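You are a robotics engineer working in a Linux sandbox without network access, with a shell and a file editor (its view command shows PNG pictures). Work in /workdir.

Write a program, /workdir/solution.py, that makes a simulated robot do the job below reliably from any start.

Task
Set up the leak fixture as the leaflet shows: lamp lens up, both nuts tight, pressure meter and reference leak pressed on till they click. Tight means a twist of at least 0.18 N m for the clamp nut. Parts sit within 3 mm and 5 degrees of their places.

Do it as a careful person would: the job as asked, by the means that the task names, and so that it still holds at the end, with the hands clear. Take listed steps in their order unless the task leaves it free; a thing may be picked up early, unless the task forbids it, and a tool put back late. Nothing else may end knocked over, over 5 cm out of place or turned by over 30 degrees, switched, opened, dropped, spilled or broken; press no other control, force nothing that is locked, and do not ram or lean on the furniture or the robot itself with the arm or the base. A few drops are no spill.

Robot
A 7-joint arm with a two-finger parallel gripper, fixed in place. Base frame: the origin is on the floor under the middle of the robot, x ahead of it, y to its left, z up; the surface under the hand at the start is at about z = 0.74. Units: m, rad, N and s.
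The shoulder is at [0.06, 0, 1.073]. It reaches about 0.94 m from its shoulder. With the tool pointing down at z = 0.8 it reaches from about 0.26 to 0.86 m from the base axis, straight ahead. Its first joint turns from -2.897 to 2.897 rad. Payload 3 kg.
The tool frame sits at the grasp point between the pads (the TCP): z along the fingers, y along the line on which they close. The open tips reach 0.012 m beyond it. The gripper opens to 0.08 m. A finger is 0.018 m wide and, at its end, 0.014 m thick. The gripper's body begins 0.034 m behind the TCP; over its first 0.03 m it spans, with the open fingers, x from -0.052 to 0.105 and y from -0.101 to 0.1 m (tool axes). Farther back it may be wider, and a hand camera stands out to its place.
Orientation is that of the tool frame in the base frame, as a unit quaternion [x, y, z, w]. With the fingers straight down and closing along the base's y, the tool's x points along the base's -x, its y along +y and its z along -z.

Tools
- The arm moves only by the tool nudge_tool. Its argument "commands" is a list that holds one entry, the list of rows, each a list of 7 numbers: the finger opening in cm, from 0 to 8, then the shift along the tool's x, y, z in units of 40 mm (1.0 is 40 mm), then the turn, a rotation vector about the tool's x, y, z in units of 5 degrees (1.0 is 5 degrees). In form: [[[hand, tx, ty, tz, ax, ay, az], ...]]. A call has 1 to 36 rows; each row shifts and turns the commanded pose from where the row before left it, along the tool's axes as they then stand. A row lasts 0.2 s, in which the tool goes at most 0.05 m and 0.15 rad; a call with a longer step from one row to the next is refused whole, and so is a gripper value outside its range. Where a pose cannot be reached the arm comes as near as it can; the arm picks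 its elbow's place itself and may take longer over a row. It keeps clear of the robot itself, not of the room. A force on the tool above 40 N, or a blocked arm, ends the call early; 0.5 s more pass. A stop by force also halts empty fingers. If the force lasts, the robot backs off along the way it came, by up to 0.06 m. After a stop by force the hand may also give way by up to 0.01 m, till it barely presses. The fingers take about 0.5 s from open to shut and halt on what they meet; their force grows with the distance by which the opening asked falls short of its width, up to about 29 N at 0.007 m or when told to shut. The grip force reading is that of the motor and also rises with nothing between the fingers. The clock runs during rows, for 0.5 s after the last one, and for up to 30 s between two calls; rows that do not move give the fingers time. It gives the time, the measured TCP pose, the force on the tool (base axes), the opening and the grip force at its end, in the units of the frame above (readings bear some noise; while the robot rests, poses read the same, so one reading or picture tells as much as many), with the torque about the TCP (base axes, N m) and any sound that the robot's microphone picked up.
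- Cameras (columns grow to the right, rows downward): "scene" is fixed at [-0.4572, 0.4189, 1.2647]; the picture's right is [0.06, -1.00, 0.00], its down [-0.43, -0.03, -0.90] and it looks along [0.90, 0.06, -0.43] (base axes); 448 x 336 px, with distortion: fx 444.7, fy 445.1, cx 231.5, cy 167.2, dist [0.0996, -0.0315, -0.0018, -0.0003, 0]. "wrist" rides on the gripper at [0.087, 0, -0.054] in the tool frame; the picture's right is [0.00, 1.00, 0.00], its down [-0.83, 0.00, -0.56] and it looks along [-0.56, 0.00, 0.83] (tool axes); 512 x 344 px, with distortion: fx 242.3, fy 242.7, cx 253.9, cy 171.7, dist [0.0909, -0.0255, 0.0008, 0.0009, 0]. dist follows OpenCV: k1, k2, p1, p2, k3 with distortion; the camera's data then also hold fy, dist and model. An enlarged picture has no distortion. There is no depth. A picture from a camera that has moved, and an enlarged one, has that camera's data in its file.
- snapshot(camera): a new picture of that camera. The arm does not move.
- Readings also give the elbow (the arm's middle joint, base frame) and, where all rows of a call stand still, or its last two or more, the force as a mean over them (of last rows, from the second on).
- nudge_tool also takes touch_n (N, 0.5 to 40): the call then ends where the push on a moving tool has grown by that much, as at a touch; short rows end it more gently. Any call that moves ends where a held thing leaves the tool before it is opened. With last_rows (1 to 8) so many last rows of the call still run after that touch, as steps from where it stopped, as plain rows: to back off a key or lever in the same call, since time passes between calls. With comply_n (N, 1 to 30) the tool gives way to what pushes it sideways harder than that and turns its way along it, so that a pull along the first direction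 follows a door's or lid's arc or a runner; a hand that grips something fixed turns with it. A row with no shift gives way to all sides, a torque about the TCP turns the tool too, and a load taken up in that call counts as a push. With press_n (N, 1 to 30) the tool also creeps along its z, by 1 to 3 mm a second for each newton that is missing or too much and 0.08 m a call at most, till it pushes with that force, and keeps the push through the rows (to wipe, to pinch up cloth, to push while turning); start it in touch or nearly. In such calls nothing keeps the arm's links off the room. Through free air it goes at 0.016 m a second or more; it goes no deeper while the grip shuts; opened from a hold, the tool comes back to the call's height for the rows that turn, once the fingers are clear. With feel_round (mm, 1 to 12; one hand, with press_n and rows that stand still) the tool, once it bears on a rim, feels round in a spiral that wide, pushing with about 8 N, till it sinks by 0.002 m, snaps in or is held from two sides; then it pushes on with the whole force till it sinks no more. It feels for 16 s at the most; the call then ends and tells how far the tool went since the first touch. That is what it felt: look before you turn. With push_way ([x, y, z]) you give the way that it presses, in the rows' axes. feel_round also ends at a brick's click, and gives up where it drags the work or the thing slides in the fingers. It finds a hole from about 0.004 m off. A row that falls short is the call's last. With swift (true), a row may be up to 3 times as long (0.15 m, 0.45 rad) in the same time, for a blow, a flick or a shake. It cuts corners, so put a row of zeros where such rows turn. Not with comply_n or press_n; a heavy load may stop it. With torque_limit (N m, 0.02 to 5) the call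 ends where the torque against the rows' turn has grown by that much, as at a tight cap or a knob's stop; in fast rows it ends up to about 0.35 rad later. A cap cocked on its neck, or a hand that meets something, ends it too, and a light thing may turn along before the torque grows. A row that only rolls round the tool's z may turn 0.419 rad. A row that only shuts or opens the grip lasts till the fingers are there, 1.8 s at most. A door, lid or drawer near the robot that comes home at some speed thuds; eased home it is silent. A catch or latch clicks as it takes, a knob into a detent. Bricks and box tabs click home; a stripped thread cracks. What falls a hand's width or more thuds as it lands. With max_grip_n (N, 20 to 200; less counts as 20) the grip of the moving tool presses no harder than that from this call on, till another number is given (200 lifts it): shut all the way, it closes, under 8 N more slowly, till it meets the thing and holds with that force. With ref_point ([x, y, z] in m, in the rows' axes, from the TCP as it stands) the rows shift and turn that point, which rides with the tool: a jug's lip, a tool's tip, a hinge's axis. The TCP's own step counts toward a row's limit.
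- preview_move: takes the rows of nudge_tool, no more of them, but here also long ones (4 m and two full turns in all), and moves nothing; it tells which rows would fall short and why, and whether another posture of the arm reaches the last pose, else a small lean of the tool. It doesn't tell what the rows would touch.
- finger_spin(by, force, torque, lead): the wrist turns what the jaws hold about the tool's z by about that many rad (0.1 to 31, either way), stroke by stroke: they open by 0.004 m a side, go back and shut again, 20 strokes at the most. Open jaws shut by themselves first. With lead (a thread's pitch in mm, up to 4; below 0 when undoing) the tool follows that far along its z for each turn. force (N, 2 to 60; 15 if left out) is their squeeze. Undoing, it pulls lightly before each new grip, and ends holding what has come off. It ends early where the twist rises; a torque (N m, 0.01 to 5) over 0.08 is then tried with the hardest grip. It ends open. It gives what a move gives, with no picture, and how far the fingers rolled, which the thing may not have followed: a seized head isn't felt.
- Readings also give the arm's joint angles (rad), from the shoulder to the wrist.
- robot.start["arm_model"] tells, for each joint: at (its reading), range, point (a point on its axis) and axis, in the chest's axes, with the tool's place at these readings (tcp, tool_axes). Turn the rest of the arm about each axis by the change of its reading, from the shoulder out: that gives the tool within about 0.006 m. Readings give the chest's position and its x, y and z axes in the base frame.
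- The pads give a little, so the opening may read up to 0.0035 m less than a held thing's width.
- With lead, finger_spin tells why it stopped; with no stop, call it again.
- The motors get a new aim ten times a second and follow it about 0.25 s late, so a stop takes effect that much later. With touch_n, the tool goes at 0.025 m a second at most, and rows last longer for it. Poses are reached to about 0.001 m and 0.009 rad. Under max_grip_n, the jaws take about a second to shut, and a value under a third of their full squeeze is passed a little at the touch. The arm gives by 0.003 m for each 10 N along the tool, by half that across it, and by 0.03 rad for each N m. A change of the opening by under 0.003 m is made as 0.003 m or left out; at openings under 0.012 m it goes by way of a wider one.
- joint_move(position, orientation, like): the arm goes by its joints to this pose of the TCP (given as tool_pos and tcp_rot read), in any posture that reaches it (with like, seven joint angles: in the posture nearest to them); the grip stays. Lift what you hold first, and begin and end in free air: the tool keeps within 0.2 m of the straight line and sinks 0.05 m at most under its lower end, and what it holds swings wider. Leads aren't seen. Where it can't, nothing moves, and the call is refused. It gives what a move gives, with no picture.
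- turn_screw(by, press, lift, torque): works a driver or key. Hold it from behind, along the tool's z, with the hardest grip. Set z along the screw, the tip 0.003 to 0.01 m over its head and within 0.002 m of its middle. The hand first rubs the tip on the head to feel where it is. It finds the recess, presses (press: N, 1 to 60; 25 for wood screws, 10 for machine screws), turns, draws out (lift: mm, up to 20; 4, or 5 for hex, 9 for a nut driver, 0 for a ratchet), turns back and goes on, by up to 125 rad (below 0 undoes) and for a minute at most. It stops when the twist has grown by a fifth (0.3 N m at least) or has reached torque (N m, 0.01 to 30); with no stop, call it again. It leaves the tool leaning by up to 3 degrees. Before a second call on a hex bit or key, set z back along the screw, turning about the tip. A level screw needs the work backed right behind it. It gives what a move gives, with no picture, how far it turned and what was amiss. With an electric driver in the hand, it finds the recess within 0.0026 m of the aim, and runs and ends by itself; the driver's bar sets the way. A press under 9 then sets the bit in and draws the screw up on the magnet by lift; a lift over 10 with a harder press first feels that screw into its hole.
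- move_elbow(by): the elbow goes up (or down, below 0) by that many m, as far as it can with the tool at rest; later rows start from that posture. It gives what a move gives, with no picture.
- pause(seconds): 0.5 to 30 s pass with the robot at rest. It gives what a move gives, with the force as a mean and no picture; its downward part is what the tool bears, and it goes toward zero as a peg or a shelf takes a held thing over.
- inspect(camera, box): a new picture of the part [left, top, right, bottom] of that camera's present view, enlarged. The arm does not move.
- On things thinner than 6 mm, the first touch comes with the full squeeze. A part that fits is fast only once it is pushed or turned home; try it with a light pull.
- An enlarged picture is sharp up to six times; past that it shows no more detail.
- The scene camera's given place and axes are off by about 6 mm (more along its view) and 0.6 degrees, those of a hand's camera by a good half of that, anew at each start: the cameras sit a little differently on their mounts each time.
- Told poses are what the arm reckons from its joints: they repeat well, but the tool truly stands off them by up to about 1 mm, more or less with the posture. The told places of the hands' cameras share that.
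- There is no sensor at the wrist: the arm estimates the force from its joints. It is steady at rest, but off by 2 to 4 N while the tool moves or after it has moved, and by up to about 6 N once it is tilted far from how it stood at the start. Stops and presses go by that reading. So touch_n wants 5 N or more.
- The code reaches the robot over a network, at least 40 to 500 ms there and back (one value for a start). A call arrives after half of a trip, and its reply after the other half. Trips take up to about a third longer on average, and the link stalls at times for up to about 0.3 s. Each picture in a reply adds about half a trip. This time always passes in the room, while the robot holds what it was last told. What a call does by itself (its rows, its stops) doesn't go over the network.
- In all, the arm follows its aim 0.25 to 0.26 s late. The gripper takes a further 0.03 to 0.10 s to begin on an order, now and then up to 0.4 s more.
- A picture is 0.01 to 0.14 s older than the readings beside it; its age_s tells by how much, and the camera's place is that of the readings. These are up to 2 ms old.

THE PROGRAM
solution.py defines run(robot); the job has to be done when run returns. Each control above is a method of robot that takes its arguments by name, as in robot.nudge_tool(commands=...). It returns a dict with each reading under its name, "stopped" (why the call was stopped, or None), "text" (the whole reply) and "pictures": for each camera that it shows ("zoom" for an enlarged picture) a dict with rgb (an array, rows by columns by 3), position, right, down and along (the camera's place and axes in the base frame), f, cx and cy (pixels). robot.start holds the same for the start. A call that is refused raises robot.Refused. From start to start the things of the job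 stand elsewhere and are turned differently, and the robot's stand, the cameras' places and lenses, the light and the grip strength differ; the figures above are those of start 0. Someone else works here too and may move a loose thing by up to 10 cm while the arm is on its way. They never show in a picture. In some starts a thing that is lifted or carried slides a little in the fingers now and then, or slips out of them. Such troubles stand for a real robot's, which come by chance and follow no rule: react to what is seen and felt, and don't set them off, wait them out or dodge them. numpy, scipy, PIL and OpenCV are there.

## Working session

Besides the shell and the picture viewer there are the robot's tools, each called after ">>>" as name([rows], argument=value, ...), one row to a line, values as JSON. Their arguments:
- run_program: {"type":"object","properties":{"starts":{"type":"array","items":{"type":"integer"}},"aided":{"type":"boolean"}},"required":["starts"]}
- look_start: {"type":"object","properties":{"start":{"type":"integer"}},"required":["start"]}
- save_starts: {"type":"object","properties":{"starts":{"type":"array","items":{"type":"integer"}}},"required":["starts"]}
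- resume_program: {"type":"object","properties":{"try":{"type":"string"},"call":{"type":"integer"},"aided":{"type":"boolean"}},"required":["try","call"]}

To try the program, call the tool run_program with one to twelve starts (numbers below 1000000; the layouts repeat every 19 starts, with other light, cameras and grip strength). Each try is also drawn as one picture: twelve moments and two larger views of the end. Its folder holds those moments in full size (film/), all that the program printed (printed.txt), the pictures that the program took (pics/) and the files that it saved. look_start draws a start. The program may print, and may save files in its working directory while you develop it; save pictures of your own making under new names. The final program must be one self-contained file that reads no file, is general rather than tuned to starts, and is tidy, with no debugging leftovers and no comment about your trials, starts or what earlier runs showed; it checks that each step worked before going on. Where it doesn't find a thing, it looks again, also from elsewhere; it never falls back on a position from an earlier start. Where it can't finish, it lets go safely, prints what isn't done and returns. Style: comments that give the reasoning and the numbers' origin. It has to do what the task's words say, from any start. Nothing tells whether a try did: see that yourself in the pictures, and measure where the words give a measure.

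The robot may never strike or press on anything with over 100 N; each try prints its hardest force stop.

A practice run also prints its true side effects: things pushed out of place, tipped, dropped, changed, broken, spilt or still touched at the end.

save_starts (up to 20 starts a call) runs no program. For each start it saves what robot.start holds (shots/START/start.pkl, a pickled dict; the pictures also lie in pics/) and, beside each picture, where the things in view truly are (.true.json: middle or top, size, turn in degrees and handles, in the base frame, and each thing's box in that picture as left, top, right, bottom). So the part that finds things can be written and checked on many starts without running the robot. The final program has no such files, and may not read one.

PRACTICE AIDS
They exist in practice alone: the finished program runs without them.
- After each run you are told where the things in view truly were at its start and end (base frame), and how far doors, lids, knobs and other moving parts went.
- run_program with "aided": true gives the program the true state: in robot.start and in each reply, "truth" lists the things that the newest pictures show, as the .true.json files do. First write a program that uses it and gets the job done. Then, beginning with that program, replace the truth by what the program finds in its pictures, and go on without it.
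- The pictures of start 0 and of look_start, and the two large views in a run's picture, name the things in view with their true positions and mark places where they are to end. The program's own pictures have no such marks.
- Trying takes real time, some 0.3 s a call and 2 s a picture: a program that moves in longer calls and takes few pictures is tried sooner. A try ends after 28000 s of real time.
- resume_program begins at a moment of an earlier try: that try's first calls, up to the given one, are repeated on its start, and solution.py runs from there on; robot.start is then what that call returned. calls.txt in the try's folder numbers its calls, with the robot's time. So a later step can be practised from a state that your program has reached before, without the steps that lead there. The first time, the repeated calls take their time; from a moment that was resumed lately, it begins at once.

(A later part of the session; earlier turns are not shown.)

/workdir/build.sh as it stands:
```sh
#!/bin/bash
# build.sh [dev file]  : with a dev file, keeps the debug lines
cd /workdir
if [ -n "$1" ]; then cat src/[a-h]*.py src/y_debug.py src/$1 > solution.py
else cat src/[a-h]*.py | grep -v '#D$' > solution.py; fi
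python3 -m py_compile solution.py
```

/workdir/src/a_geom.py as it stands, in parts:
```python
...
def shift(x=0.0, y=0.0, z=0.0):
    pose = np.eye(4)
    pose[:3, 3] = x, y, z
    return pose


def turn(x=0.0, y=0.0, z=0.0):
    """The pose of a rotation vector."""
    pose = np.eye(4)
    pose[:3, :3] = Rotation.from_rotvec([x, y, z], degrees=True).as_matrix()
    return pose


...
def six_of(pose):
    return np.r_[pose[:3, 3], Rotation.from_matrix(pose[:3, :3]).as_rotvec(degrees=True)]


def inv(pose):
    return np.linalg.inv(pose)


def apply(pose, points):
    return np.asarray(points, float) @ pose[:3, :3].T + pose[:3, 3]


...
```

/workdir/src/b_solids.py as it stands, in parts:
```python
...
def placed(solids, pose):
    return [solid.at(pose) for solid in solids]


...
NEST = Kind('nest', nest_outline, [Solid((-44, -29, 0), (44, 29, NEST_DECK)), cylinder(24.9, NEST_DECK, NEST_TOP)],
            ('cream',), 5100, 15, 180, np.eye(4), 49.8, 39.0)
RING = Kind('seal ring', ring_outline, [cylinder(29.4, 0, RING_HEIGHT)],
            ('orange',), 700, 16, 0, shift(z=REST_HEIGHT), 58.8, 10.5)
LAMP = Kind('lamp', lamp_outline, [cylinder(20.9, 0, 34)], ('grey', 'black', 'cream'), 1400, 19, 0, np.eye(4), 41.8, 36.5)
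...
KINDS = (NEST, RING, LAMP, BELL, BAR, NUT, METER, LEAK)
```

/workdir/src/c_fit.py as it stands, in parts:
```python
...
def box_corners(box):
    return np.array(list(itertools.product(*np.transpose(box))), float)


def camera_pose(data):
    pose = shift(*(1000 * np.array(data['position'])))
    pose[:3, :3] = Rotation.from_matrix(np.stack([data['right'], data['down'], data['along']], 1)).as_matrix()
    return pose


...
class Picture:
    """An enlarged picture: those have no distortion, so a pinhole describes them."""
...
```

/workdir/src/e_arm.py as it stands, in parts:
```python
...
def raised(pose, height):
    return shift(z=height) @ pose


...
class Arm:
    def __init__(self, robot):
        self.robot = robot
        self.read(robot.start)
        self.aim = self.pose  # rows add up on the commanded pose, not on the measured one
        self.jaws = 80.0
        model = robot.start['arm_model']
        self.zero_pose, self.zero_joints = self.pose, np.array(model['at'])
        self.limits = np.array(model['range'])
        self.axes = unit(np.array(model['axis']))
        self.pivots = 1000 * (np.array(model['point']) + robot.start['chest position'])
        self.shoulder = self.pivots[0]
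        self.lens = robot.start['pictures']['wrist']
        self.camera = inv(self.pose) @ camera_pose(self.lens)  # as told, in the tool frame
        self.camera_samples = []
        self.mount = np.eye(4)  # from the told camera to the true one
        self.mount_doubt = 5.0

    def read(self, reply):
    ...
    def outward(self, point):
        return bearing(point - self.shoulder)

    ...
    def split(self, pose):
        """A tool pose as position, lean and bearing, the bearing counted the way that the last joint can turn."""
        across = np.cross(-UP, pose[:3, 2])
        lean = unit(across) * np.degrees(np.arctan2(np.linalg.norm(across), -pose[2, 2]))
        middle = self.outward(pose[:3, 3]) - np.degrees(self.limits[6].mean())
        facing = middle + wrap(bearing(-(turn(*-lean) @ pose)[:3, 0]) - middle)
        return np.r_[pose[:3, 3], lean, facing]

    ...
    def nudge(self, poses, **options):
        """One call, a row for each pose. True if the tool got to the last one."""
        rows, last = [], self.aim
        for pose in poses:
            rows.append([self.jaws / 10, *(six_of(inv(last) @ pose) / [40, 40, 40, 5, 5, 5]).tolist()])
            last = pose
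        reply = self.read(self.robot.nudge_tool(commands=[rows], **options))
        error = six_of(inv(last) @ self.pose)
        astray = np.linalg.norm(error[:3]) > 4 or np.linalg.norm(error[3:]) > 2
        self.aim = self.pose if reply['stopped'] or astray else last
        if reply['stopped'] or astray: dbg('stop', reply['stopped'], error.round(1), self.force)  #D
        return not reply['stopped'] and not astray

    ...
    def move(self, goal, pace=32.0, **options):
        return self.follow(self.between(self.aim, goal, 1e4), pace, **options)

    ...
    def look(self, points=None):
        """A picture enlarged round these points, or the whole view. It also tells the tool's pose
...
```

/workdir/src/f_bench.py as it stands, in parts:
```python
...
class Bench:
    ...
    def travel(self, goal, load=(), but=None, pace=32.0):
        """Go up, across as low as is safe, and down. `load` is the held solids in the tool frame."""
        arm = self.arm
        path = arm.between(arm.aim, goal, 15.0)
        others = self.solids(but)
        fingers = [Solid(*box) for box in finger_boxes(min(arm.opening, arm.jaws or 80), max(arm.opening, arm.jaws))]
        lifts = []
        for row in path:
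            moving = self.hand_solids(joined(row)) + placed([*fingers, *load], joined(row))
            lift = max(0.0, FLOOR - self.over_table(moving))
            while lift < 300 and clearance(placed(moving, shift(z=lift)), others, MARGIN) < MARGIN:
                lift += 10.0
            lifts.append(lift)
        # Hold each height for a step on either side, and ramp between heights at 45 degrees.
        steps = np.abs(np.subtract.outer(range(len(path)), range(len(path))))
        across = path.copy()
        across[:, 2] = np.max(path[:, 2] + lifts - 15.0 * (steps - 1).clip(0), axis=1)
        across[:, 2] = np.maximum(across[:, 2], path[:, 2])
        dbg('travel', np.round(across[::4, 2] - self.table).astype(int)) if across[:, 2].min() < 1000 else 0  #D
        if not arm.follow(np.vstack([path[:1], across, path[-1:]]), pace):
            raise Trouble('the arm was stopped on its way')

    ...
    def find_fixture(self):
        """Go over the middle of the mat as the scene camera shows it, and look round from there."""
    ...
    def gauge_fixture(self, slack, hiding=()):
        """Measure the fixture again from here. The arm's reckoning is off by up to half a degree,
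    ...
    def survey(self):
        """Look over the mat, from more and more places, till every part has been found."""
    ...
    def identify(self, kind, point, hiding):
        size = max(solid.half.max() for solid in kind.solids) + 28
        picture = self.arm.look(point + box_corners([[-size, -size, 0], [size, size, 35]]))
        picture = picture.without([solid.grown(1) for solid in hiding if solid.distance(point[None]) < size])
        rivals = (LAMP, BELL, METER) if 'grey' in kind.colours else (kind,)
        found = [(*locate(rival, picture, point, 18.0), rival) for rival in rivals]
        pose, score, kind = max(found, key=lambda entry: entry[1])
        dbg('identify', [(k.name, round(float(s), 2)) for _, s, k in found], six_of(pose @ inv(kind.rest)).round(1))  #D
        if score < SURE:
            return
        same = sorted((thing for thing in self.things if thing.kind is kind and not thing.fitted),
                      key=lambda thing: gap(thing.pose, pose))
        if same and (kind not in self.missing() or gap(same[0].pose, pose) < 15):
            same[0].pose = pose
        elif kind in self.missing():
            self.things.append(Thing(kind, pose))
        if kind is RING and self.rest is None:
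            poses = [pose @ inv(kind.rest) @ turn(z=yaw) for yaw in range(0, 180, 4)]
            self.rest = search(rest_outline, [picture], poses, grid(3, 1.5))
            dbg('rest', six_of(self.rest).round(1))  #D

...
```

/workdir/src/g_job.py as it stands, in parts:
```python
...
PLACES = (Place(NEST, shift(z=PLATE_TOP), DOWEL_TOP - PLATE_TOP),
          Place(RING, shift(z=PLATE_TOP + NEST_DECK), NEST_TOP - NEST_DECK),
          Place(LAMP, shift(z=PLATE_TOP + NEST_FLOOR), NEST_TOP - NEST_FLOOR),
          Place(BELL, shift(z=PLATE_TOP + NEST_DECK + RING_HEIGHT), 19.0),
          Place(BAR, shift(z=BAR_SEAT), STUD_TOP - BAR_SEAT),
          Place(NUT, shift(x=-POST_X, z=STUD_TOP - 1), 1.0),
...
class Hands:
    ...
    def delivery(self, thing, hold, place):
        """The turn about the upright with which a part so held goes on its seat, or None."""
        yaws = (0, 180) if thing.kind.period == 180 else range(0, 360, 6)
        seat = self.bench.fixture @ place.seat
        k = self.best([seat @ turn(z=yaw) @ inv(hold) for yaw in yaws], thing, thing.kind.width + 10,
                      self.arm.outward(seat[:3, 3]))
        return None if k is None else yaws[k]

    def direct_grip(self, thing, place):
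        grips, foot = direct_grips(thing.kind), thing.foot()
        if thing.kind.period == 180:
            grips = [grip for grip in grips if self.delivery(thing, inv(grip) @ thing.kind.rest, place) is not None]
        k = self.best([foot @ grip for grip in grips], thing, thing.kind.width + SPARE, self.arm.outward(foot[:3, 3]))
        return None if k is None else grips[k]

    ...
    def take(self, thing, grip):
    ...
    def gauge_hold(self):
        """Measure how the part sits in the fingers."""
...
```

```bash
cd /workdir && cat src/g_*.py src/y_*.py src/z_dev.py off.py show.py lib.py
```

```text
# ---------------------------------------------------------------------------
# Taking parts and putting them in place.
# ---------------------------------------------------------------------------

HOVER = 60.0  # from this far above its grip, the camera sees a part whole, clear of the fingers
SPARE = 14.0  # the jaws open this much wider than the part


@dataclass(eq=False)
class Place:
    """Where a part belongs in the fixture's frame, and how far above that it first meets its guides."""
    kind: Kind
    seat: np.ndarray
    lead: float


PLACES = (Place(NEST, shift(z=PLATE_TOP), DOWEL_TOP - PLATE_TOP),
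          Place(RING, shift(z=PLATE_TOP + NEST_DECK), NEST_TOP - NEST_DECK),
          Place(LAMP, shift(z=PLATE_TOP + NEST_FLOOR), NEST_TOP - NEST_FLOOR),
          Place(BELL, shift(z=PLATE_TOP + NEST_DECK + RING_HEIGHT), 19.0),
          Place(BAR, shift(z=BAR_SEAT), STUD_TOP - BAR_SEAT),
          Place(NUT, shift(x=-POST_X, z=STUD_TOP - 1), 1.0),
          Place(NUT, shift(x=POST_X, z=STUD_TOP - 1), 1.0),
          Place(METER, shift(-PORT_X, PORT_Y, PORT_TOP), NIPPLE_TOP - PORT_TOP),
          Place(LEAK, shift(PORT_X, PORT_Y, PORT_TOP), NIPPLE_TOP - PORT_TOP))


def direct_grips(kind):
    """The grips, from the point on the mat under a part, with which it can go straight into place."""
    if kind is LEAK:  # it lies on its side and has to stand: lean 45 degrees one way now, the other way then
        return [shift(kind.grip - 20, 0, 16.5) @ hand(0, -45)]
    # The nest is held by its collar, askew, so that the camera and the gripper's body pass the studs.
    facings = {NEST: (42, -42, 138, -138), BAR: (0, 180)}.get(kind, range(0, 360, 10))
    return [shift(z=kind.rest[2, 3] + kind.grip) @ hand(facing) for facing in facings]


class Hands:
    def __init__(self, bench):
        self.bench, self.arm = bench, bench.arm
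        self.thing = self.hold = None  # what is in the fingers, and its pose in the tool frame

    # -- planning

    def best(self, tools, thing, opening, near):
        """Of these poses for taking or releasing, a reachable one with room to spare that faces about `near`."""
        ranked = []
        for k, tool in enumerate(tools):
            room = self.bench.room(tool, thing.kind.width, opening, thing)
            if room > 6.5:
                ranked.append((abs(self.arm.split(tool)[6] - near) / 30 - room, k))
        for _, k in sorted(ranked):
            if self.arm.posture(tools[k]) is not None:
                return k
        return None

    def delivery(self, thing, hold, place):
        """The turn about the upright with which a part so held goes on its seat, or None."""
        yaws = (0, 180) if thing.kind.period == 180 else range(0, 360, 6)
        seat = self.bench.fixture @ place.seat
        k = self.best([seat @ turn(z=yaw) @ inv(hold) for yaw in yaws], thing, thing.kind.width + 10,
                      self.arm.outward(seat[:3, 3]))
        return None if k is None else yaws[k]

    def direct_grip(self, thing, place):
        grips, foot = direct_grips(thing.kind), thing.foot()
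        if thing.kind.period == 180:
            grips = [grip for grip in grips if self.delivery(thing, inv(grip) @ thing.kind.rest, place) is not None]
        k = self.best([foot @ grip for grip in grips], thing, thing.kind.width + SPARE, self.arm.outward(foot[:3, 3]))
        return None if k is None else grips[k]

    # -- taking

    def take(self, thing, grip):
        arm, bench, kind = self.arm, self.bench, thing.kind
        arm.jaws = kind.width + SPARE
        planned = thing.foot() @ grip
        bench.travel(raised(planned, HOVER))
        bench.note(arm.look())
        if not bench.gauge(thing):
            raise Trouble(f'the {kind.name} is not where it was')
        tool = thing.foot() @ grip
        if kind.period < 180:  # round, or as good as: keep the hand's bearing
            tool[:3, :3] = planned[:3, :3]
        error = six_of(inv(planned) @ tool)
        if (np.linalg.norm(error[:3]) > 12 or np.linalg.norm(error[3:]) > 12
                or bench.room(tool, kind.width, arm.jaws, thing) < 5):
            raise Trouble(f'the {kind.name} has to be taken another way')
        arm.move(raised(tool, 26), 16.0)
        if not arm.move(tool, 4.0, touch_n=8) and arm.pose[2, 3] > tool[2, 3] + 2:
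            raise Trouble(f'the fingers met something over the {kind.name}')
        arm.settle(tool)
        snap('around')  #D
        arm.set_jaws(kind.width - 1.0 if kind is RING else 0)
        dbg('closed', kind.name, round(arm.opening, 1), arm.reply['grip_force'], arm.force)  #D
        self.thing, self.hold = thing, inv(tool) @ thing.pose
        self.gauge_hold()

    def gauge_hold(self):
        """Measure how the part sits in the fingers."""
        arm, kind = self.arm, self.thing.kind
        picture = arm.look(surround(placed(kind.solids, arm.pose @ self.hold), 8))
        pose = arm.pose @ self.hold
        if kind is NUT:
            pose = search(kind.outline, [picture], [pose @ turn(z=yaw) for yaw in range(-10, 10, 2)], grid(1.5, 0.75), 0.4)
        pose, score = fit(kind.outline, [picture], pose, [2, 0.5, 2, 1, 3, 2], 2.0, arm.pose)
        dbg('hold', six_of(inv(arm.pose) @ pose @ inv(self.hold)).round(2), round(score, 2), round(arm.opening, 1))  #D
        self.hold = inv(arm.pose) @ pose
        self.thing.pose = pose

    # -- putting

    def bring(self, place):
        """Carry the part over its place, and line it up 3 mm short of its guides. Gives the tool's pose when home."""
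        arm, bench, thing = self.arm, self.bench, self.thing
        yaw = self.delivery(thing, self.hold, place)
        if yaw is None:
            raise Trouble(f'the {thing.kind.name} is held badly')

        def home():
            return bench.fixture @ place.seat @ turn(z=yaw) @ inv(self.hold)

        bench.travel(raised(home(), place.lead + 14), placed(thing.kind.solids, self.hold), thing, 24.0)
        self.gauge_hold()
        bench.gauge_fixture([2, 2, 1.5, 0.3, 0.3, 0.4])
        arm.move(raised(home(), place.lead + 3), 6.0)
        arm.settle(raised(home(), place.lead + 3))
        self.gauge_hold()  #D
        bench.gauge_fixture([2, 2, 1.5, 0.3, 0.3, 0.4])  #D
        return home()

    def lower(self, home, beyond, touch):
        """Go down to `beyond` mm under the home pose, or till a touch. Gives how far short of home it stands."""
        arm = self.arm
        arm.move(raised(arm.aim, home[2, 3] - beyond - arm.pose[2, 3]), 2.5, touch_n=touch)
        dbg('lowered', six_of(inv(home) @ arm.pose).round(2), arm.force, arm.reply['text'].split('chest axes')[1][55:])  #D
        return arm.pose[2, 3] - home[2, 3]

    def let_go(self):
        arm, thing = self.arm, self.thing
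        thing.pose = arm.pose @ self.hold
        self.thing = self.hold = None
        arm.set_jaws(thing.kind.width + 10)
        arm.move(raised(arm.aim, 45), 12.0)


import pickle, time
_ARM=[]
def dbg(*a):
    print('%6.1f'%(_ARM[0].reply['clock'] if _ARM else 0),*a)
np.set_printoptions(suppress=True,linewidth=200)
_init=Arm.__init__
def _init2(self,robot):
    _init(self,robot);_ARM[:]=[self]
Arm.__init__=_init2
_fit=fit;FITS=[]
def fit(outline,pictures,pose,*a,**k):
    r=_fit(outline,pictures,pose,*a,**k)
    if outline is not leaflet_outline:
        p=pictures[0]
        FITS.append(dict(p=dict(p.__dict__,rgb=p.rgb.astype(np.uint8)),outline=outline.__name__,start=pose,pose=r[0],score=r[1],clock=_ARM[0].reply['clock'],args=a))
    return r
def dump(**k):
    pickle.dump(dict(fits=FITS,**k),open('log.pkl','wb'))
def snap(name,box=((-45,-60,-10),(45,60,45))):
    arm=_ARM[0];p=arm.look(apply(arm.pose,box_corners(box)))
    FITS.append(dict(p=dict(p.__dict__,rgb=p.rgb.astype(np.uint8)),outline=None,name=name,pose=None,score=0,clock=arm.reply['clock']))

def run(robot):
    arm=Arm(robot);b=Bench(arm);h=Hands(b)
    try:
        b.find_fixture();b.survey()
        dbg('missing',[k.name for k in b.missing()])
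        for place in PLACES[:5]:
            t=[t for t in b.things if t.kind is place.kind and not t.fitted][0]
            h.take(t,h.direct_grip(t,place))
            home=h.bring(place)
            h.lower(home,2,7)
            h.gauge_hold()
            h.let_go();t.fitted=True
            p=arm.look(surround(t.solids(),15))
            pose,s=fit(t.kind.outline,[p],b.fixture@place.seat@turn(z=bearing((inv(b.fixture)@t.pose)[:3,0])),[2,2,3,2,2,2],3.)
            dbg('PLACED',t.kind.name,six_of(inv(b.fixture@place.seat)@pose).round(2),round(s,2))
    finally: dump()
import pickle,glob,sys
for f in ['a_geom','b_shapes','b_solids','c_fit','d_find','e_arm','f_bench']: exec(open(f'/workdir/src/{f}.py').read())
from lib import tile,save
np.set_printoptions(suppress=True,linewidth=200)
def unpack(d):
    p=Picture.__new__(Picture);p.__dict__.update(d);p.rgb=p.rgb.astype(np.float32);return p
def overlay(p,outline,pose,k=1.5,im=None):
    if im is None:
        im=p.rgb.copy();im[p.clear==0]*=.75;im=cv2.resize(im.astype(np.uint8),None,fx=k,fy=k,interpolation=cv2.INTER_CUBIC)
    e=p.edges(outline,inv(p.camera)@pose,.6) if outline else None
    if e:
        _,px,n,off,hit,sc=e
        for u,o,h in zip(px,off,hit): cv2.circle(im,tuple(np.round((u+.5)*k-.5).astype(int).tolist()),1,(0,255,0) if h and abs(o)<max(1,.35*sc) else (255,0,255),-1)
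    return im
def survey_log(st):
    L=pickle.load(open(glob.glob(f'/workdir/runs/01[01]_start{st}/log.pkl')[0],'rb'))
    L['survey']=[unpack(d) for d in L['survey']];L['first']=unpack(L['first']);return L
import json
def truth_of(st):
    T={}
    for f in glob.glob(f'/workdir/shots/{st%19}/pics/*.true.json'):
        for t in json.load(open(f))['things']: T[(t['name'],tuple(t['centre']))]=t
    for t in survey_log(st%19)['truth']: T[(t['name'],tuple(t['centre']))]=t
    return list(T.values())
def tpose(t):
    return shift(1000*t['centre'][0],1000*t['centre'][1],740+(13.4 if t['name']=='seal ring' else 0))@turn(z=t['yaw'])
def dbg(*a): pass
import sys
exec(open('/workdir/off.py').read())
run=sys.argv[1];L=pickle.load(open(f'/workdir/runs/{run}/log.pkl','rb'));Fs=L['fits']
if len(sys.argv)==2:
    print(' | '.join(f"{i} {f['clock']} {(f['outline'] or f['name']).replace('_outline','')} {f['score']:.2f}" for i,f in enumerate(Fs)))
else:
    ims=[];idx=[int(a) for a in sys.argv[2].split(',')];k=float(sys.argv[3]) if len(sys.argv)>3 else 1;n=int(sys.argv[4]) if len(sys.argv)>4 else 3
    for i in idx:
        f=Fs[i];p=unpack(f['p']);im=overlay(p,globals().get(f['outline']) if f['outline'] else None,f['pose'],k);cv2.putText(im,f"{i} {f['score']:.2f}",(4,16),0,.5,(255,255,0),1);ims.append(im)
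    save('/workdir/tmp/a.png',tile(ims,n))
import numpy as np, cv2, pickle, json
from scipy.spatial.transform import Rotation as Rot
def ray(p,uv):
    uv=np.atleast_2d(np.asarray(uv,float))
    K=np.array([[p['f'],0,p['cx']],[0,p.get('fy',p['f']),p['cy']],[0,0,1]])
    d=np.array(p.get('dist',np.zeros(5)),float)
    n=cv2.undistortPoints(uv.reshape(-1,1,2),K,d).reshape(-1,2)
    return n[:,:1]*np.array(p['right'])+n[:,1:]*np.array(p['down'])+np.array(p['along'])
def onz(p,uv,z):
    r=ray(p,uv);o=np.array(p['position']);return o+r*((z-o[2])/r[:,2:])
def proj(p,X):
    X=np.atleast_2d(X)-np.array(p['position'])
    c=np.stack([X@np.array(p['right']),X@np.array(p['down']),X@np.array(p['along'])],1)
    x,y=c[:,0]/c[:,2],c[:,1]/c[:,2]
    k1,k2,p1,p2,k3=p.get('dist',np.zeros(5));r2=x*x+y*y;g=1+k1*r2+k2*r2*r2+k3*r2**3
    return np.stack([p['f']*(x*g+2*p1*x*y+p2*(r2+2*x*x))+p['cx'],p.get('fy',p['f'])*(y*g+p1*(r2+2*y*y)+2*p2*x*y)+p['cy']],1)
def ortho(p,x0,x1,y0,y1,z,res):
    xs=np.arange(x0,x1,res);ys=np.arange(y1,y0,-res)
    X,Y=np.meshgrid(xs,ys);uv=proj(p,np.stack([X.ravel(),Y.ravel(),np.full(X.size,z)],1)).reshape(X.shape+(2,)).astype(np.float32)
    return cv2.remap(p['rgb'],uv[...,0],uv[...,1],cv2.INTER_LINEAR)
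def tile(I,n,size=None):
    if size: I=[cv2.resize(i,size,interpolation=cv2.INTER_AREA if i.shape[1]>size[0] else cv2.INTER_CUBIC) for i in I]
    h=max(i.shape[0] for i in I);w=max(i.shape[1] for i in I)
    I=[cv2.copyMakeBorder(i,0,h-i.shape[0],0,w-i.shape[1],cv2.BORDER_CONSTANT) for i in I]
    while len(I)%n: I.append(I[0]*0)
    return np.vstack([np.hstack(I[k:k+n]) for k in range(0,len(I),n)])
def save(f,rgb): cv2.imwrite(f,np.ascontiguousarray(rgb[...,::-1]))
```

```bash
cd /workdir && cat runs/013_start3/printed.txt | cut -c1-260; python3 show.py 013_start3; tail -30 runs/013_start3/calls.txt | cut -c1-200
```

```text
   3.5 fixture [-0.8  -0.17 -0.66  0.    0.    0.01] 0.84
   8.8 identify [('nest', 0.97)] [432.6 560.5 740.2   0.    0.  104.9]
   8.8 identify [('seal ring', 0.97)] [338.5 474.5 740.4   0.    0.    0. ]
   8.8 rest [340.  473.  740.4   0.    0.   76. ]
   8.8 identify [('lamp', 0.22), ('bell', 0.0), ('pressure meter', 0.73)] [706.4 250.4 739.4   0.    0.    0. ]
   8.8 identify [('lamp', 0.96), ('bell', 0.0), ('pressure meter', 0.22)] [635.9 523.2 739.    0.    0.    0. ]
   8.8 identify [('lamp', 0.2), ('bell', 0.97), ('pressure meter', 0.16)] [338.7 698.5 739.6   0.    0.    0. ]
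   8.8 identify [('bar', 0.41)] [459.3 217.3 739.1   0.    0.   67.2]
   8.8 identify [('nut', 1.0)] [778.  227.9 738.5   0.    0.   12.5]
   8.8 identify [('nut', 1.0)] [692.9 470.1 738.6   0.    0.   11.4]
   8.8 identify [('lamp', 0.07), ('bell', 0.39), ('pressure meter', 0.0)] [427.2 577.3 738.6   0.    0.    0. ]
   8.8 identify [('lamp', 0.16), ('bell', 0.32), ('pressure meter', 0.0)] [425.8 583.8 738.6   0.    0.    0. ]
   8.8 identify [('lamp', 0.14), ('bell', 0.55), ('pressure meter', 0.11)] [339.5 696.5 739.    0.    0.    0. ]
   8.8 identify [('reference leak', 0.71)] [777.8  18.2 738.1   0.    0.  -42.5]
  31.3 identify [('lamp', 0.0), ('bell', 0.0), ('pressure meter', 0.0)] [627.8 492.3 738.5   0.    0.    0. ]
  37.1 identify [('lamp', 0.0), ('bell', 0.0), ('pressure meter', 0.0)] [499.4 -40.3 738.4   0.    0.    0. ]
  37.1 identify [('lamp', 0.0), ('bell', 0.0), ('pressure meter', 0.9)] [705.3 251.1 739.8   0.    0.    0. ]
  37.1 identify [('bar', 1.0)] [447.1 189.9 740.1   0.    0.   66.9]
  37.1 identify [('nut', 0.73)] [777.2 228.6 738.5   0.    0.   12.6]
  37.1 identify [('lamp', 0.12), ('bell', 0.22), ('pressure meter', 0.09)] [421.7 579.7 738.3   0.    0.    0. ]
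  37.1 identify [('lamp', 0.15), ('bell', 0.32), ('pressure meter', 0.14)] [428.2 581.3 738.2   0.    0.    0. ]
  37.1 missing []
  37.1 travel [360 330 290 250 210 171 131]
  47.7 identify [('lamp', 0.3), ('bell', 0.0), ('pressure meter', 0.0)] [633.4 525.8 739.    0.    0.    0. ]
  47.7 identify [('lamp', 0.17), ('bell', 0.28), ('pressure meter', 0.27)] [441.1 543.5 739.3   0.    0.    0. ]
  47.7 identify [('lamp', 0.17), ('bell', 0.0), ('pressure meter', 0.26)] [411.9 573.2 737.5   0.    0.    0. ]
  47.7 gauge nest [ 0.11 -2.81 -0.34  0.    0.    0.11] 0.95
  62.0 settle 4 [ 0.03  0.03 -0.55 -0.22  0.14  0.32]
  63.9 stop stopped in row 1: the force on the tool passed its limit at 40 N (the readings are from after the stop); the commanded pose is now the measured one [ 0.   0.2 -1.1 -0.1 -0.1 -0.1] [ 0.8  0.4 -0.8]
  63.9 closed nest 49.4 38.7 [ 0.8  0.4 -0.8]
  63.9 hold [-0.5  -0.   -0.34 -0.08  0.62  0.47] 0.75 49.4
  63.9 travel [ 89 124 169 169 169]
  70.4 hold [-0.09  0.    0.07 -0.03 -0.08  0.04] 0.78 49.4
  70.4 fixture [ 1.65  1.4   0.84 -0.07 -0.14  0.04] 0.91
  79.3 settle 4 [-0.01  0.22 -0.6  -0.11  0.01  0.03]
  79.3 hold [-0.03 -0.02  0.03  0.03 -0.05 -0.  ] 0.77 49.4
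  79.3 fixture [-0.17 -0.28  0.31 -0.04  0.    0.01] 0.94
  83.0 stop stopped in row 6: the force on the tool changed by as much as was asked; the commanded pose now lies on the row's line, as far along as the tool got [ -0.8   0.4 -17.7   0.1  -0.2  -0.2] [-0.1 -1.  -1.2]
  83.0 lowered [ -0.15  -0.25 -14.76   0.17  -0.09  -0.03] [-0.1 -1.  -1.2] tops so far: 1, the hardest at 40 N
stopped in row 6: the force on the tool changed by as much as was asked; the commanded pose now lies on the row's line, as far along as the tool got
  83.0 hold [ 0.02  0.04 -0.04  0.    0.05 -0.01] 0.8 49.4
  87.0 PLACED nest [   0.44   -0.24    0.21    0.13   -0.2  -179.58] 0.96
  87.0 travel [120 115 118 101  94  88]
  91.4 identify [('lamp', 0.24), ('bell', 0.97), ('pressure meter', 0.0)] [341.3 698.4 739.4   0.    0.    0. ]
  91.4 identify [('lamp', 0.0), ('bell', 0.0), ('pressure meter', 0.21)] [333.  652.9 739.    0.    0.    0. ]
  91.4 gauge seal ring [ 2.29  1.2  -1.07  0.    0.    0.  ] 1.0
 105.1 settle 4 [-0.37  1.02 -0.11  0.15  0.38  0.05]
 107.2 closed seal ring 57.5 0.4 [ 0.2 -1.4  0.1]
 107.2 hold [-1.46  0.04  0.53 -0.05  0.42  0.  ] 0.99 57.5
Traceback (most recent call last):
  File "solution.py", line 1214, in run
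    home=h.bring(place)
  File "solution.py", line 1155, in bring
    raise Trouble(f'the {thing.kind.name} is held badly')
<run_path>.Trouble: the seal ring is held badly
0 3.5 fixture 0.83 | 1 3.5 fixture 0.84 | 2 8.8 nest 0.97 | 3 8.8 ring 0.97 | 4 8.8 lamp 0.22 | 5 8.8 bell 0.15 | 6 8.8 meter 0.73 | 7 8.8 lamp 0.96 | 8 8.8 bell 0.23 | 9 8.8 meter 0.22 | 10 8.8 lamp 0.20 | 11 8.8 bell 0.97 | 12 8.8 meter 0.16 | 13 8.8 bar 0.41 | 14 8.8 nut 1.00 | 15 8.8 nut 1.00 | 16 8.8 lamp 0.07 | 17 8.8 bell 0.39 | 18 8.8 meter 0.00 | 19 8.8 lamp 0.16 | 20 8.8 bell 0.32 | 21 8.8 meter 0.00 | 22 8.8 lamp 0.14 | 23 8.8 bell 0.55 | 24 8.8 meter 0.11 | 25 8.8 leak 0.71 | 26 31.3 lamp 0.00 | 27 31.3 bell 0.00 | 28 31.3 meter 0.00 | 29 37.1 lamp 0.00 | 30 37.1 bell 0.00 | 31 37.1 meter 0.00 | 32 37.1 lamp 0.18 | 33 37.1 bell 0.19 | 34 37.1 meter 0.90 | 35 37.1 bar 1.00 | 36 37.1 nut 0.73 | 37 37.1 lamp 0.12 | 38 37.1 bell 0.22 | 39 37.1 meter 0.09 | 40 37.1 lamp 0.15 | 41 37.1 bell 0.32 | 42 37.1 meter 0.14 | 43 47.7 lamp 0.30 | 44 47.7 bell 0.00 | 45 47.7 meter 0.00 | 46 47.7 lamp 0.17 | 47 47.7 bell 0.28 | 48 47.7 meter 0.27 | 49 47.7 lamp 0.17 | 50 47.7 bell 0.22 | 51 47.7 meter 0.26 | 52 47.7 nest 0.95 | 53 62.0 around 0.00 | 54 63.9 nest 0.75 | 55 70.4 nest 0.78 | 56 70.4 fixture 0.91 | 57 79.3 nest 0.77 | 58 79.3 fixture 0.94 | 59 83.0 nest 0.80 | 60 87.0 nest 0.96 | 61 91.4 lamp 0.24 | 62 91.4 bell 0.97 | 63 91.4 meter 0.00 | 64 91.4 lamp 0.22 | 65 91.4 bell 0.23 | 66 91.4 meter 0.21 | 67 91.4 ring 1.00 | 68 105.1 around 0.00 | 69 107.2 ring 0.99
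51 70.8 s inspect
52 71.5 s inspect
53 73.4 s nudge_tool
54 74.6 s nudge_tool
55 75.8 s nudge_tool
56 76.9 s nudge_tool
57 78.1 s nudge_tool
58 79.3 s nudge_tool
59 79.8 s inspect
60 80.5 s inspect
61 83.0 s nudge_tool
62 83.4 s inspect
63 85.1 s nudge_tool
64 87.0 s nudge_tool
65 87.5 s inspect
66 91.4 s nudge_tool
67 91.9 s inspect
68 92.6 s inspect
69 93.4 s inspect
70 94.2 s inspect
71 96.1 s nudge_tool
72 98.9 s nudge_tool
73 100.2 s nudge_tool
74 101.4 s nudge_tool
75 102.6 s nudge_tool
76 103.8 s nudge_tool
77 105.1 s nudge_tool
78 105.5 s inspect
79 107.2 s nudge_tool
80 107.6 s inspect
```

```bash
cd /workdir && python3 show.py 013_start3 53,54,57,59,60,68,69,58 1 2; sed -n 40,52p runs/013_start3/calls.txt; ls runs/013_start3/film
```

```text
40 53.2 s nudge_tool
41 56.0 s nudge_tool
42 57.2 s nudge_tool
43 58.4 s nudge_tool
44 59.5 s nudge_tool
45 60.8 s nudge_tool
46 62.0 s nudge_tool
47 62.5 s inspect
48 63.9 s nudge_tool
49 64.4 s inspect
50 70.4 s nudge_tool
51 70.8 s inspect
52 71.5 s inspect
00_0s.png
01_11s.png
02_17s.png
03_31s.png
04_42s.png
05_48s.png
06_58s.png
07_64s.png
08_76s.png
09_91s.png
10_99s.png
11_108s.png
```

View /workdir/tmp/a.png

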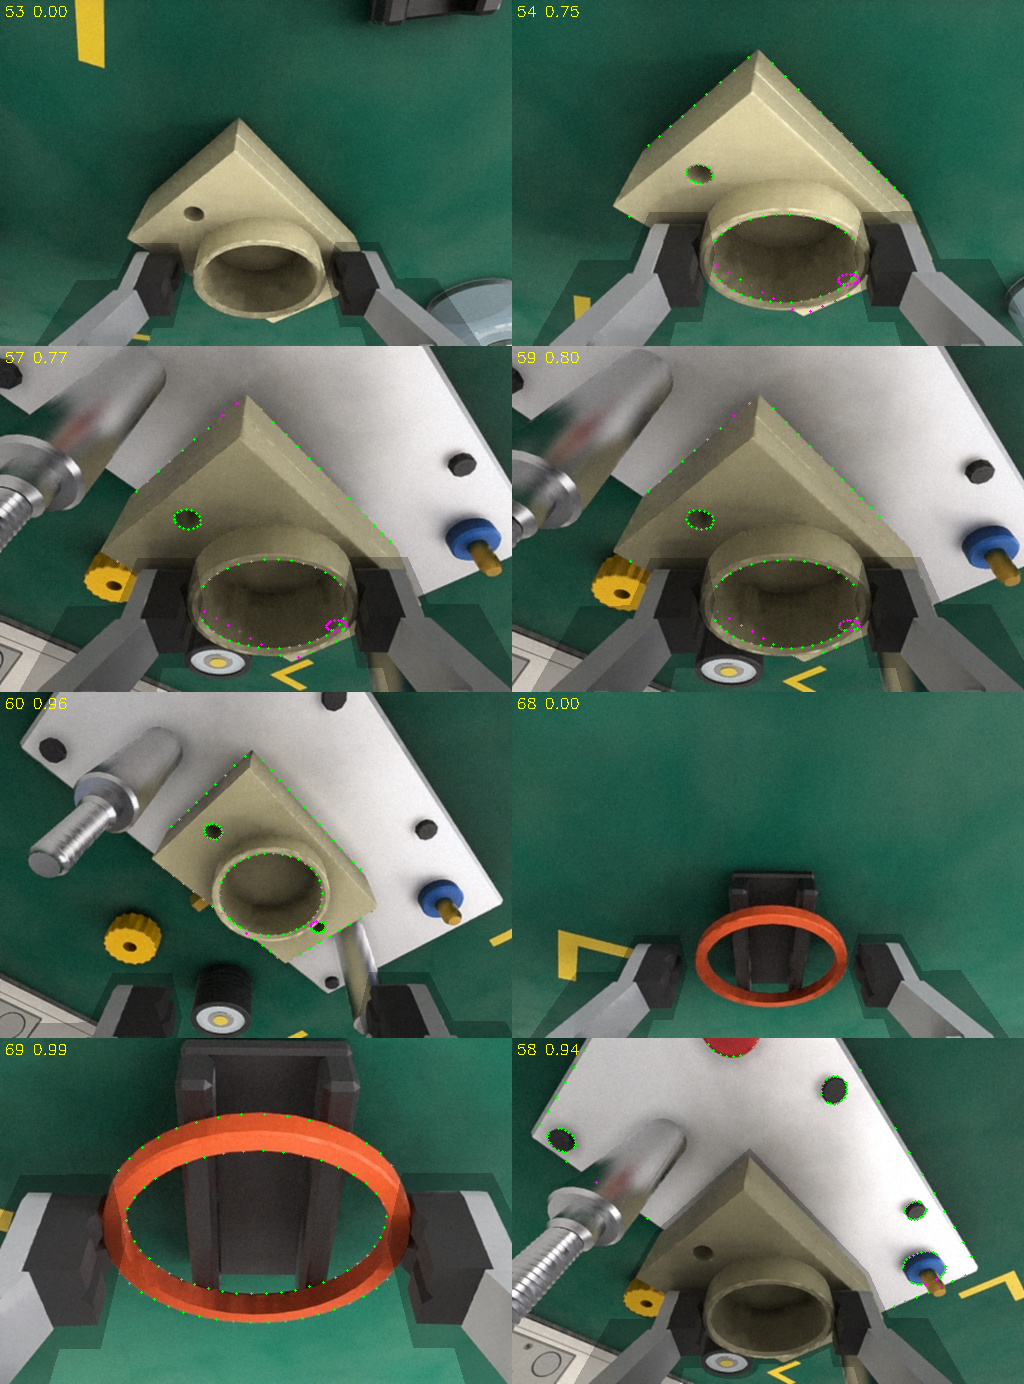

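```bash
cd /workdir && cat > src/y_debug.py <<'EOF'


import pickle, time
_ARM=[]
def dbg(*a):
    print('%6.1f'%(_ARM[0].reply['clock'] if _ARM else 0),*a)
def log(*a):
    with open('log.txt','a') as f: print('%6.1f'%(_ARM[0].reply['clock'] if _ARM else 0),*a,file=f)
np.set_printoptions(suppress=True,linewidth=200)
_init=Arm.__init__
def _init2(self,robot):
    _init(self,robot);_ARM[:]=[self]
Arm.__init__=_init2
_fit=fit;FITS=[]
def fit(outline,pictures,pose,*a,**k):
    r=_fit(outline,pictures,pose,*a,**k)
    if outline is not leaflet_outline:
        p=pictures[0]
        FITS.append(dict(p=dict(p.__dict__,rgb=p.rgb.astype(np.uint8)),outline=outline.__name__,start=pose,pose=r[0],score=r[1],clock=_ARM[0].reply['clock'],args=a))
    return r
def dump(**k):
    pickle.dump(dict(fits=FITS,**k),open('log.pkl','wb'))
def snap(name,box=((-45,-60,-10),(45,60,45))):
    arm=_ARM[0];p=arm.look(apply(arm.pose,box_corners(box)) if box else None)
    FITS.append(dict(p=dict(p.__dict__,rgb=p.rgb.astype(np.uint8)),outline=None,name=name,pose=None,score=0,clock=arm.reply['clock']))
def scene(name,size=90):
    arm=_ARM[0];d=arm.scene;c=apply(inv(camera_pose(d)),arm.pose[:3,3]);u=c[:2]/c[2]*d['f']+[d['cx'],d['cy']]
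    u=np.clip(u,[size/2,size*3/8],[448-size/2,336-size*3/8]);h=np.array([size/2,size*3/8])
    p=Picture(arm.robot.inspect(camera='scene',box=np.r_[u-h,u+h].round().astype(int).tolist())['pictures']['zoom'])
    FITS.append(dict(p=dict(p.__dict__,rgb=p.rgb.astype(np.uint8)),outline=None,name=name,pose=None,score=0,clock=arm.reply['clock']))
def tail(reply=None):
    t=(reply or _ARM[0].reply)['text'].split('chest axes')[-1].split('\n',1)
    return t[1].replace('\n',' | ') if len(t)>1 else ''
class Counter:
    def __init__(s,robot,n=0): s._r=robot;s.n=n;s.start=robot.start;s.Refused=robot.Refused
    def __getattr__(s,name):
        f=getattr(s._r,name)
        def call(**k):
            s.n+=1
            r=f(**k)
            if name!='inspect': log('#%d'%s.n,name,{a:b for a,b in k.items() if a!='commands'},len(k['commands'][0]) if 'commands' in k else '','->',r.get('clock'),r.get('opening'),r.get('grip_force'),r.get('force'),r.get('torque'),tail(r))
            return r
        return call
class _P(pickle.Pickler):
    def persistent_id(s,o):
        if isinstance(o,Counter): return ('robot',0)
        if isinstance(o,Kind): return ('kind',KINDS.index(o))
        if isinstance(o,Place): return ('place',PLACES.index(o))
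        if isinstance(o,type) and globals().get(o.__name__) is o and o.__module__==__name__: return ('class',o.__name__)
def checkpoint(name,obj):
    n=_ARM[0].robot.n
    with open(f'cp_{name}.pkl','wb') as f: _P(f).dump((n,obj))
    log('CHECKPOINT',name,n)
def restore(robot,path):
    r=Counter(robot)
    class U(pickle.Unpickler):
        def persistent_load(s,p): return {'robot':lambda k:r,'kind':lambda k:KINDS[k],'place':lambda k:PLACES[k],'class':lambda k:globals()[k]}[p[0]](p[1])
    r.n,obj=U(open('/workdir/runs/'+path,'rb')).load()
    _ARM[:]=[obj.arm]
    return obj
EOF
python3 - <<'EOF'
import re
p='/workdir/src/e_arm.py';s=open(p).read()
s=s.replace("""        self.lens = robot.start['pictures']['wrist']
""","""        self.lens = robot.start['pictures']['wrist']
        self.scene = robot.start['pictures']['scene']  #D
""")
s=s.replace("""        if reply['stopped'] or astray: dbg('stop', reply['stopped'], error.round(1), self.force)  #D""","""        if reply['stopped'] or astray: log('stop', error.round(1), self.force)  #D""")
open(p,'w').write(s)
for f in ['f_bench']:
    p=f'/workdir/src/{f}.py';s=open(p).read()
    s=s.replace("dbg('identify'","log('identify'").replace("dbg('travel'","log('travel'").replace("dbg('rest'","log('rest'")
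    open(p,'w').write(s)
p='/workdir/src/b_solids.py';s=open(p).read()
s=s.replace("49.8, 39.0)","49.8, 40.5)").replace("58.8, 10.5)","58.8, 11.5)")
open(p,'w').write(s)
EOF
cat > src/z_dev.py <<'EOF'

def run(robot):
    robot=Counter(robot)
    arm=Arm(robot);b=Bench(arm);h=Hands(b)
    try:
        b.find_fixture();b.survey()
        checkpoint('survey',h)
        place=PLACES[0]
        t=[t for t in b.things if t.kind is place.kind and not t.fitted][0]
        arm.settle=lambda g:None
        h.take(t,h.direct_grip(t,place))
        del arm.settle
        checkpoint('nest_held',h)
        yaw=h.delivery(t,h.hold,place)
        home=lambda: b.fixture@place.seat@turn(z=yaw)@inv(h.hold)
        b.travel(raised(home(), place.lead + 14), placed(t.kind.solids, h.hold), t, 24.0)
        h.gauge_hold();b.gauge_fixture([2, 2, 1.5, 0.3, 0.3, 0.4])
        checkpoint('nest_over',h)
        g=raised(home(),place.lead+8)
        # stiction study: error in base axes, radial / tangential
        R=turn(z=arm.outward(g[:3,3]))[:3,:3]
        def rep(tag):
            rd=arm.pose[:3,3].copy();arm.look(apply(arm.pose,[[0,0,0]]))
            dbg(tag,'aim',(R.T@(arm.aim-g)[:3,3]).round(2),'got',(R.T@(arm.pose-g)[:3,3]).round(2),'read',(R.T@(rd-g[:3,3])).round(2),'rot',six_of(inv(g)@arm.pose)[3:].round(2),arm.force)
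        arm.move(g,6.);rep('down')
        for k in range(2):
            arm.read(robot.pause(seconds=1.));rep('pause')
        for d in ([0,.5,0],[0,1,0],[0,1.5,0],[0,1,0],[0,.5,0],[0,0,0],[0,-.5,0],[0,-1,0],[0,0,0],[.5,0,0],[1,0,0],[1.5,0,0],[.5,0,0],[0,0,0],[-.5,0,0],[0,0,0]):
            arm.move(shift(*(R@d))@g,6.);rep('step')
        for k in range(3):
            arm.nudge([shift(*(R@(a*np.array([np.cos(j*2.2+k),np.sin(j*2.2+k),0]))))@g for j,a in enumerate([2,1.8,1.5,1.2,1,.8,.5,0])]);rep('dither')
    finally: dump()
EOF
./build.sh z_dev.py
```

```text
(no output)
```

>>> run_program(starts=[3])

```text
start 3: the program ran to its end; ended at 112 s after 90 calls; force stops 0; side effects: wj nest is still touched; picture: runs/014_start3/film.png
truly, at the start (base frame, m): nylon nest middle [0.435, 0.562, 0.758], turned 105.0 degrees; seal ring middle [0.341, 0.476, 0.755], turned 159.0 degrees; deck lamp middle [0.638, 0.524, 0.757], turned 95.0 degrees; test bell middle [0.342, 0.7, 0.755], turned -1.0 degrees; clamp bar middle [0.448, 0.191, 0.747], turned -113.0 degrees; pressure meter middle [0.708, 0.251, 0.759], turned -64.0 degrees; reference leak middle [0.776, 0.021, 0.751], turned 136.0 degrees; clamp nut middle [0.695, 0.471, 0.75], turned -168.0 degrees; clamp nut middle [0.779, 0.228, 0.75], turned 172.0 degrees; seal rest middle [0.341, 0.476, 0.746], turned 69.0 degrees
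truly, at the end (base frame, m): nylon nest middle [0.613, 0.399, 0.804], turned 132.0 degrees; seal ring middle [0.341, 0.476, 0.755], turned 159.0 degrees; deck lamp middle [0.638, 0.524, 0.757], turned 95.0 degrees; test bell middle [0.342, 0.7, 0.755], turned -1.0 degrees; clamp bar middle [0.448, 0.191, 0.747], turned -113.0 degrees; pressure meter middle [0.708, 0.251, 0.759], turned -64.0 degrees; reference leak middle [0.776, 0.021, 0.751], turned 136.0 degrees; clamp nut middle [0.695, 0.471, 0.75], turned -168.0 degrees; clamp nut middle [0.779, 0.228, 0.75], turned 172.0 degrees; seal rest middle [0.341, 0.476, 0.746], turned 69.0 degrees; leaflet middle [0.811, 0.655, 0.873], turned -45.0 degrees
]
  69.2 pause aim [0. 0. 0.] got [-0.09 -1.05  0.24] read [-0.23 -0.52  0.49] rot [ 0.12 -0.15  0.17] [ 0.7  1.1 -1.4]
  71.9 pause aim [0. 0. 0.] got [-0.09 -1.05  0.24] read [-0.23 -0.52  0.49] rot [ 0.12 -0.16  0.17] [ 0.7  1.2 -1.4]
  73.8 step aim [-0.   0.5  0. ] got [-0.09 -1.05  0.24] read [-0.23 -0.52  0.49] rot [ 0.12 -0.16  0.17] [ 0.7  1.1 -1.4]
  75.7 step aim [-0.  1.  0.] got [0.19 0.59 0.22] read [-0.08  1.22  0.29] rot [ 0.12 -0.15  0.14] [ 0.1  0.7 -1.2]
  77.5 step aim [0.  1.5 0. ] got [0.2  0.59 0.23] read [-0.08  1.22  0.39] rot [ 0.12 -0.15  0.15] [ 0.3  0.4 -1.2]
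  79.4 step aim [-0.  1.  0.] got [0.2  0.58 0.23] read [-0.08  1.22  0.39] rot [ 0.12 -0.15  0.15] [ 0.3  0.3 -1.2]
  81.4 step aim [-0.   0.5  0. ] got [-0.47 -0.02  0.96] read [-0.73  0.33  0.89] rot [ 0.13 -0.17  0.15] [ 0.3  1.1 -1.8]
  83.2 step aim [0. 0. 0.] got [ 0.04 -0.14  0.46] read [0.07 0.24 0.49] rot [ 0.12 -0.17  0.15] [ 0.1  1.3 -1.5]
  85.1 step aim [ 0.  -0.5  0. ] got [ 0.42 -1.66 -0.06] read [ 0.02 -1.2  -0.31] rot [ 0.12 -0.16  0.15] [ 0.1  1.3 -1.6]
  86.9 step aim [ 0. -1.  0.] got [ 0.3  -1.69  0.65] read [-0.   -1.06  0.19] rot [ 0.12 -0.16  0.16] [-0.2  1.2 -1.4]
  88.8 step aim [0. 0. 0.] got [ 0.3  -0.09  0.06] read [ 0.   -0.2   0.39] rot [ 0.1  -0.17  0.15] [-0.5  1.1 -1.6]
  90.6 step aim [0.5 0.  0. ] got [ 1.3  -1.19  0.44] read [ 0.69 -0.45  0.79] rot [ 0.13 -0.16  0.17] [-0.7  0.6 -1.7]
  92.5 step aim [ 1. -0.  0.] got [ 1.36 -1.1   0.54] read [ 0.61 -0.39  0.79] rot [ 0.13 -0.16  0.16] [-0.7  0.5 -1.7]
  94.3 step aim [1.5 0.  0. ] got [ 1.85 -0.96  0.04] read [1.49 0.33 0.09] rot [ 0.13 -0.16  0.18] [-0.4 -0.3 -1.5]
  96.1 step aim [0.5 0.  0. ] got [ 1.76 -0.9   0.04] read [ 1.36 -0.19  0.19] rot [ 0.14 -0.16  0.17] [-0.4 -0.3 -1.3]
  97.9 step aim [0. 0. 0.] got [ 0.11 -0.94  0.85] read [-0.29 -0.6   0.89] rot [ 0.12 -0.16  0.17] [-0.2  0.1 -1.3]
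  99.8 step aim [-0.5 -0.   0. ] got [ 0.11 -0.94  0.85] read [-0.23 -0.52  0.69] rot [ 0.12 -0.16  0.17] [-0.1  0.1 -1.3]
 101.7 step aim [0. 0. 0.] got [ 0.11 -0.94  0.85] read [-0.31 -0.46  0.69] rot [ 0.12 -0.16  0.17] [-0.1  0.1 -1.4]
 105.0 dither aim [0. 0. 0.] got [ 0.27 -0.56  0.75] read [-0.08 -0.14  0.69] rot [ 0.12 -0.16  0.17] [ 1.  -1.3 -1.1]
 108.2 dither aim [0. 0. 0.] got [ 0.19 -0.86  0.86] read [-0.25 -0.38  0.69] rot [ 0.13 -0.17  0.17] [ 0.7 -1.2 -1.7]
 111.4 dither aim [0. 0. 0.] got [ 0.61 -0.93  0.65] read [ 0.35 -0.57  0.79] rot [ 0.12 -0.16  0.17] [ 0.  -1.1 -0.4]
```

```bash
cd /workdir && head -8 runs/014_start3/printed.txt | cut -c1-200; grep -n -B8 CHECKPOINT runs/014_start3/log.txt | cut -c1-230 | tail -22; sed -n 42,50p runs/014_start3/calls.txt
```

```text
   3.5 fixture [-0.78 -0.1  -0.74  0.    0.    0.03] 0.85
  47.0 gauge nest [ 0.08 -2.87 -0.38  0.    0.    0.11] 0.95
  57.2 closed nest 49.4 39.2 [ 0.3 -0.6  1.1]
  57.2 hold [-0.8   0.03  0.79  0.13  0.45  0.31] 0.76 49.4
  63.7 hold [-0.13 -0.05  0.1  -0.07 -0.04  0.08] 0.75 49.4
  63.7 fixture [ 1.64  1.02  1.1  -0.06 -0.12  0.05] 0.96
  66.5 down aim [0. 0. 0.] got [-0.09 -1.05  0.24] read [-0.21 -0.66  0.29] rot [ 0.12 -0.16  0.17] [ 0.8  1.2 -1.4]
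  69.2 pause aim [0. 0. 0.] got [-0.09 -1.05  0.24] read [-0.23 -0.52  0.49] rot [ 0.12 -0.15  0.17] [ 0.7  1.1 -1.4]
18-  24.6 identify [('lamp', 0.15), ('bell', 0.0), ('pressure meter', 0.23)] [337.3 486.1 738.5   0.    0.    0. ]
19-  24.6 #25 nudge_tool {} 24 -> 32.4 0.0799 0.1 [0.1, -1.0, 0.7] [0.18, 0.07, -0.1] 
20-  32.4 #27 nudge_tool {} 12 -> 37.3 0.0799 0.1 [2.1, -0.8, 0.3] [0.01, 0.28, -0.12] 
21-  37.3 identify [('lamp', 0.0), ('bell', 0.0), ('pressure meter', 0.0)] [522.2 -64.  738.4   0.    0.    0. ]
22-  37.3 identify [('lamp', 0.0), ('bell', 0.0), ('pressure meter', 0.86)] [705.7 251.3 739.4   0.    0.    0. ]
23-  37.3 identify [('bar', 1.0)] [447.  190.  740.    0.    0.   66.9]
24-  37.3 identify [('nut', 0.8)] [777.5 228.8 738.2   0.    0.   12.6]
25-  37.3 identify [('lamp', 0.17), ('bell', 0.0), ('pressure meter', 0.13)] [436.8 585.6 738.6   0.    0.    0. ]
26:  37.3 CHECKPOINT survey 33
27-  37.3 travel [360 330 291 251 211 172 132]
28-  37.3 #34 nudge_tool {} 16 -> 47.0 0.064 0.1 [-0.2, -1.0, -0.7] [0.1, -0.04, -0.02] 
29-  47.0 identify [('lamp', 0.43), ('bell', 0.0), ('pressure meter', 0.0)] [633.5 525.9 738.9   0.    0.    0. ]
30-  47.0 identify [('lamp', 0.17), ('bell', 0.0), ('pressure meter', 0.18)] [412.6 574.7 738.5   0.    0.    0. ]
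31-  47.0 #39 nudge_tool {} 3 -> 51.7 0.064 0.1 [0.2, -1.3, 0.0] [0.26, 0.12, -0.05] 
32-  51.7 #40 nudge_tool {'touch_n': 8} 9 -> 54.6 0.064 0.0 [0.6, -0.2, -0.2] [-0.03, 0.1, 0.02] 
33-  54.6 #42 nudge_tool {} 1 -> 57.2 0.0494 39.2 [0.3, -0.6, 1.1] [-0.17, 0.05, 0.01] 
34:  57.2 CHECKPOINT nest_held 43
35-  57.2 travel [ 92 127 172 171 171]
36-  57.2 #44 nudge_tool {} 22 -> 63.7 0.0494 39.4 [0.8, 0.2, -1.7] [-0.06, 0.19, 0.02] 
37:  63.7 CHECKPOINT nest_over 46
42 57.2 s nudge_tool
43 57.7 s inspect
44 63.7 s nudge_tool
45 64.2 s inspect
46 64.9 s inspect
47 66.5 s nudge_tool
48 67.0 s inspect
49 69.2 s pause
50 69.7 s inspect
```

```bash
cd /workdir && cat > src/z_dev.py <<'EOF'

def run(robot):
    h=restore(robot,'014_start3/cp_nest_over.pkl');arm=h.arm;b=h.bench;robot=arm.robot
    try:
        place=PLACES[0];t=h.thing
        yaw=h.delivery(t,h.hold,place)
        home=lambda: b.fixture@place.seat@turn(z=yaw)@inv(h.hold)
        def rep(tag):
            f=arm.force;tl=tail()
            arm.look(apply(arm.pose,[[0,0,0]]))
            dbg(tag,six_of(inv(b.fixture@place.seat@turn(z=yaw))@arm.pose@h.hold).round(2),f,tl[:230])
        for off,mode in (((0,0),'t15'),((1,0),'t15'),((0,0),'press'),((0,1.5),'press'),((0,0),'feel'),((1.5,1.5),'feel'),((0,-2.5),'feel')):
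            g=shift(*(b.fixture[:3,:2]@off))@raised(home(),place.lead+2)
            arm.move(g,6.);rep(f'-- {off} {mode}')
            if mode=='t15': arm.move(raised(g,-place.lead-4),2.5,touch_n=15)
            elif mode=='press': arm.nudge([g]*15,press_n=12,comply_n=5)
            else: arm.nudge([g]*10,press_n=12,feel_round=4)
            rep('in')
            arm.aim=arm.pose
            arm.move(raised(arm.pose,place.lead+6-(arm.pose[2,3]-home()[2,3])),4.);h.gauge_hold()
    finally: dump()
EOF
./build.sh z_dev.py
```

```text
(no output)
```

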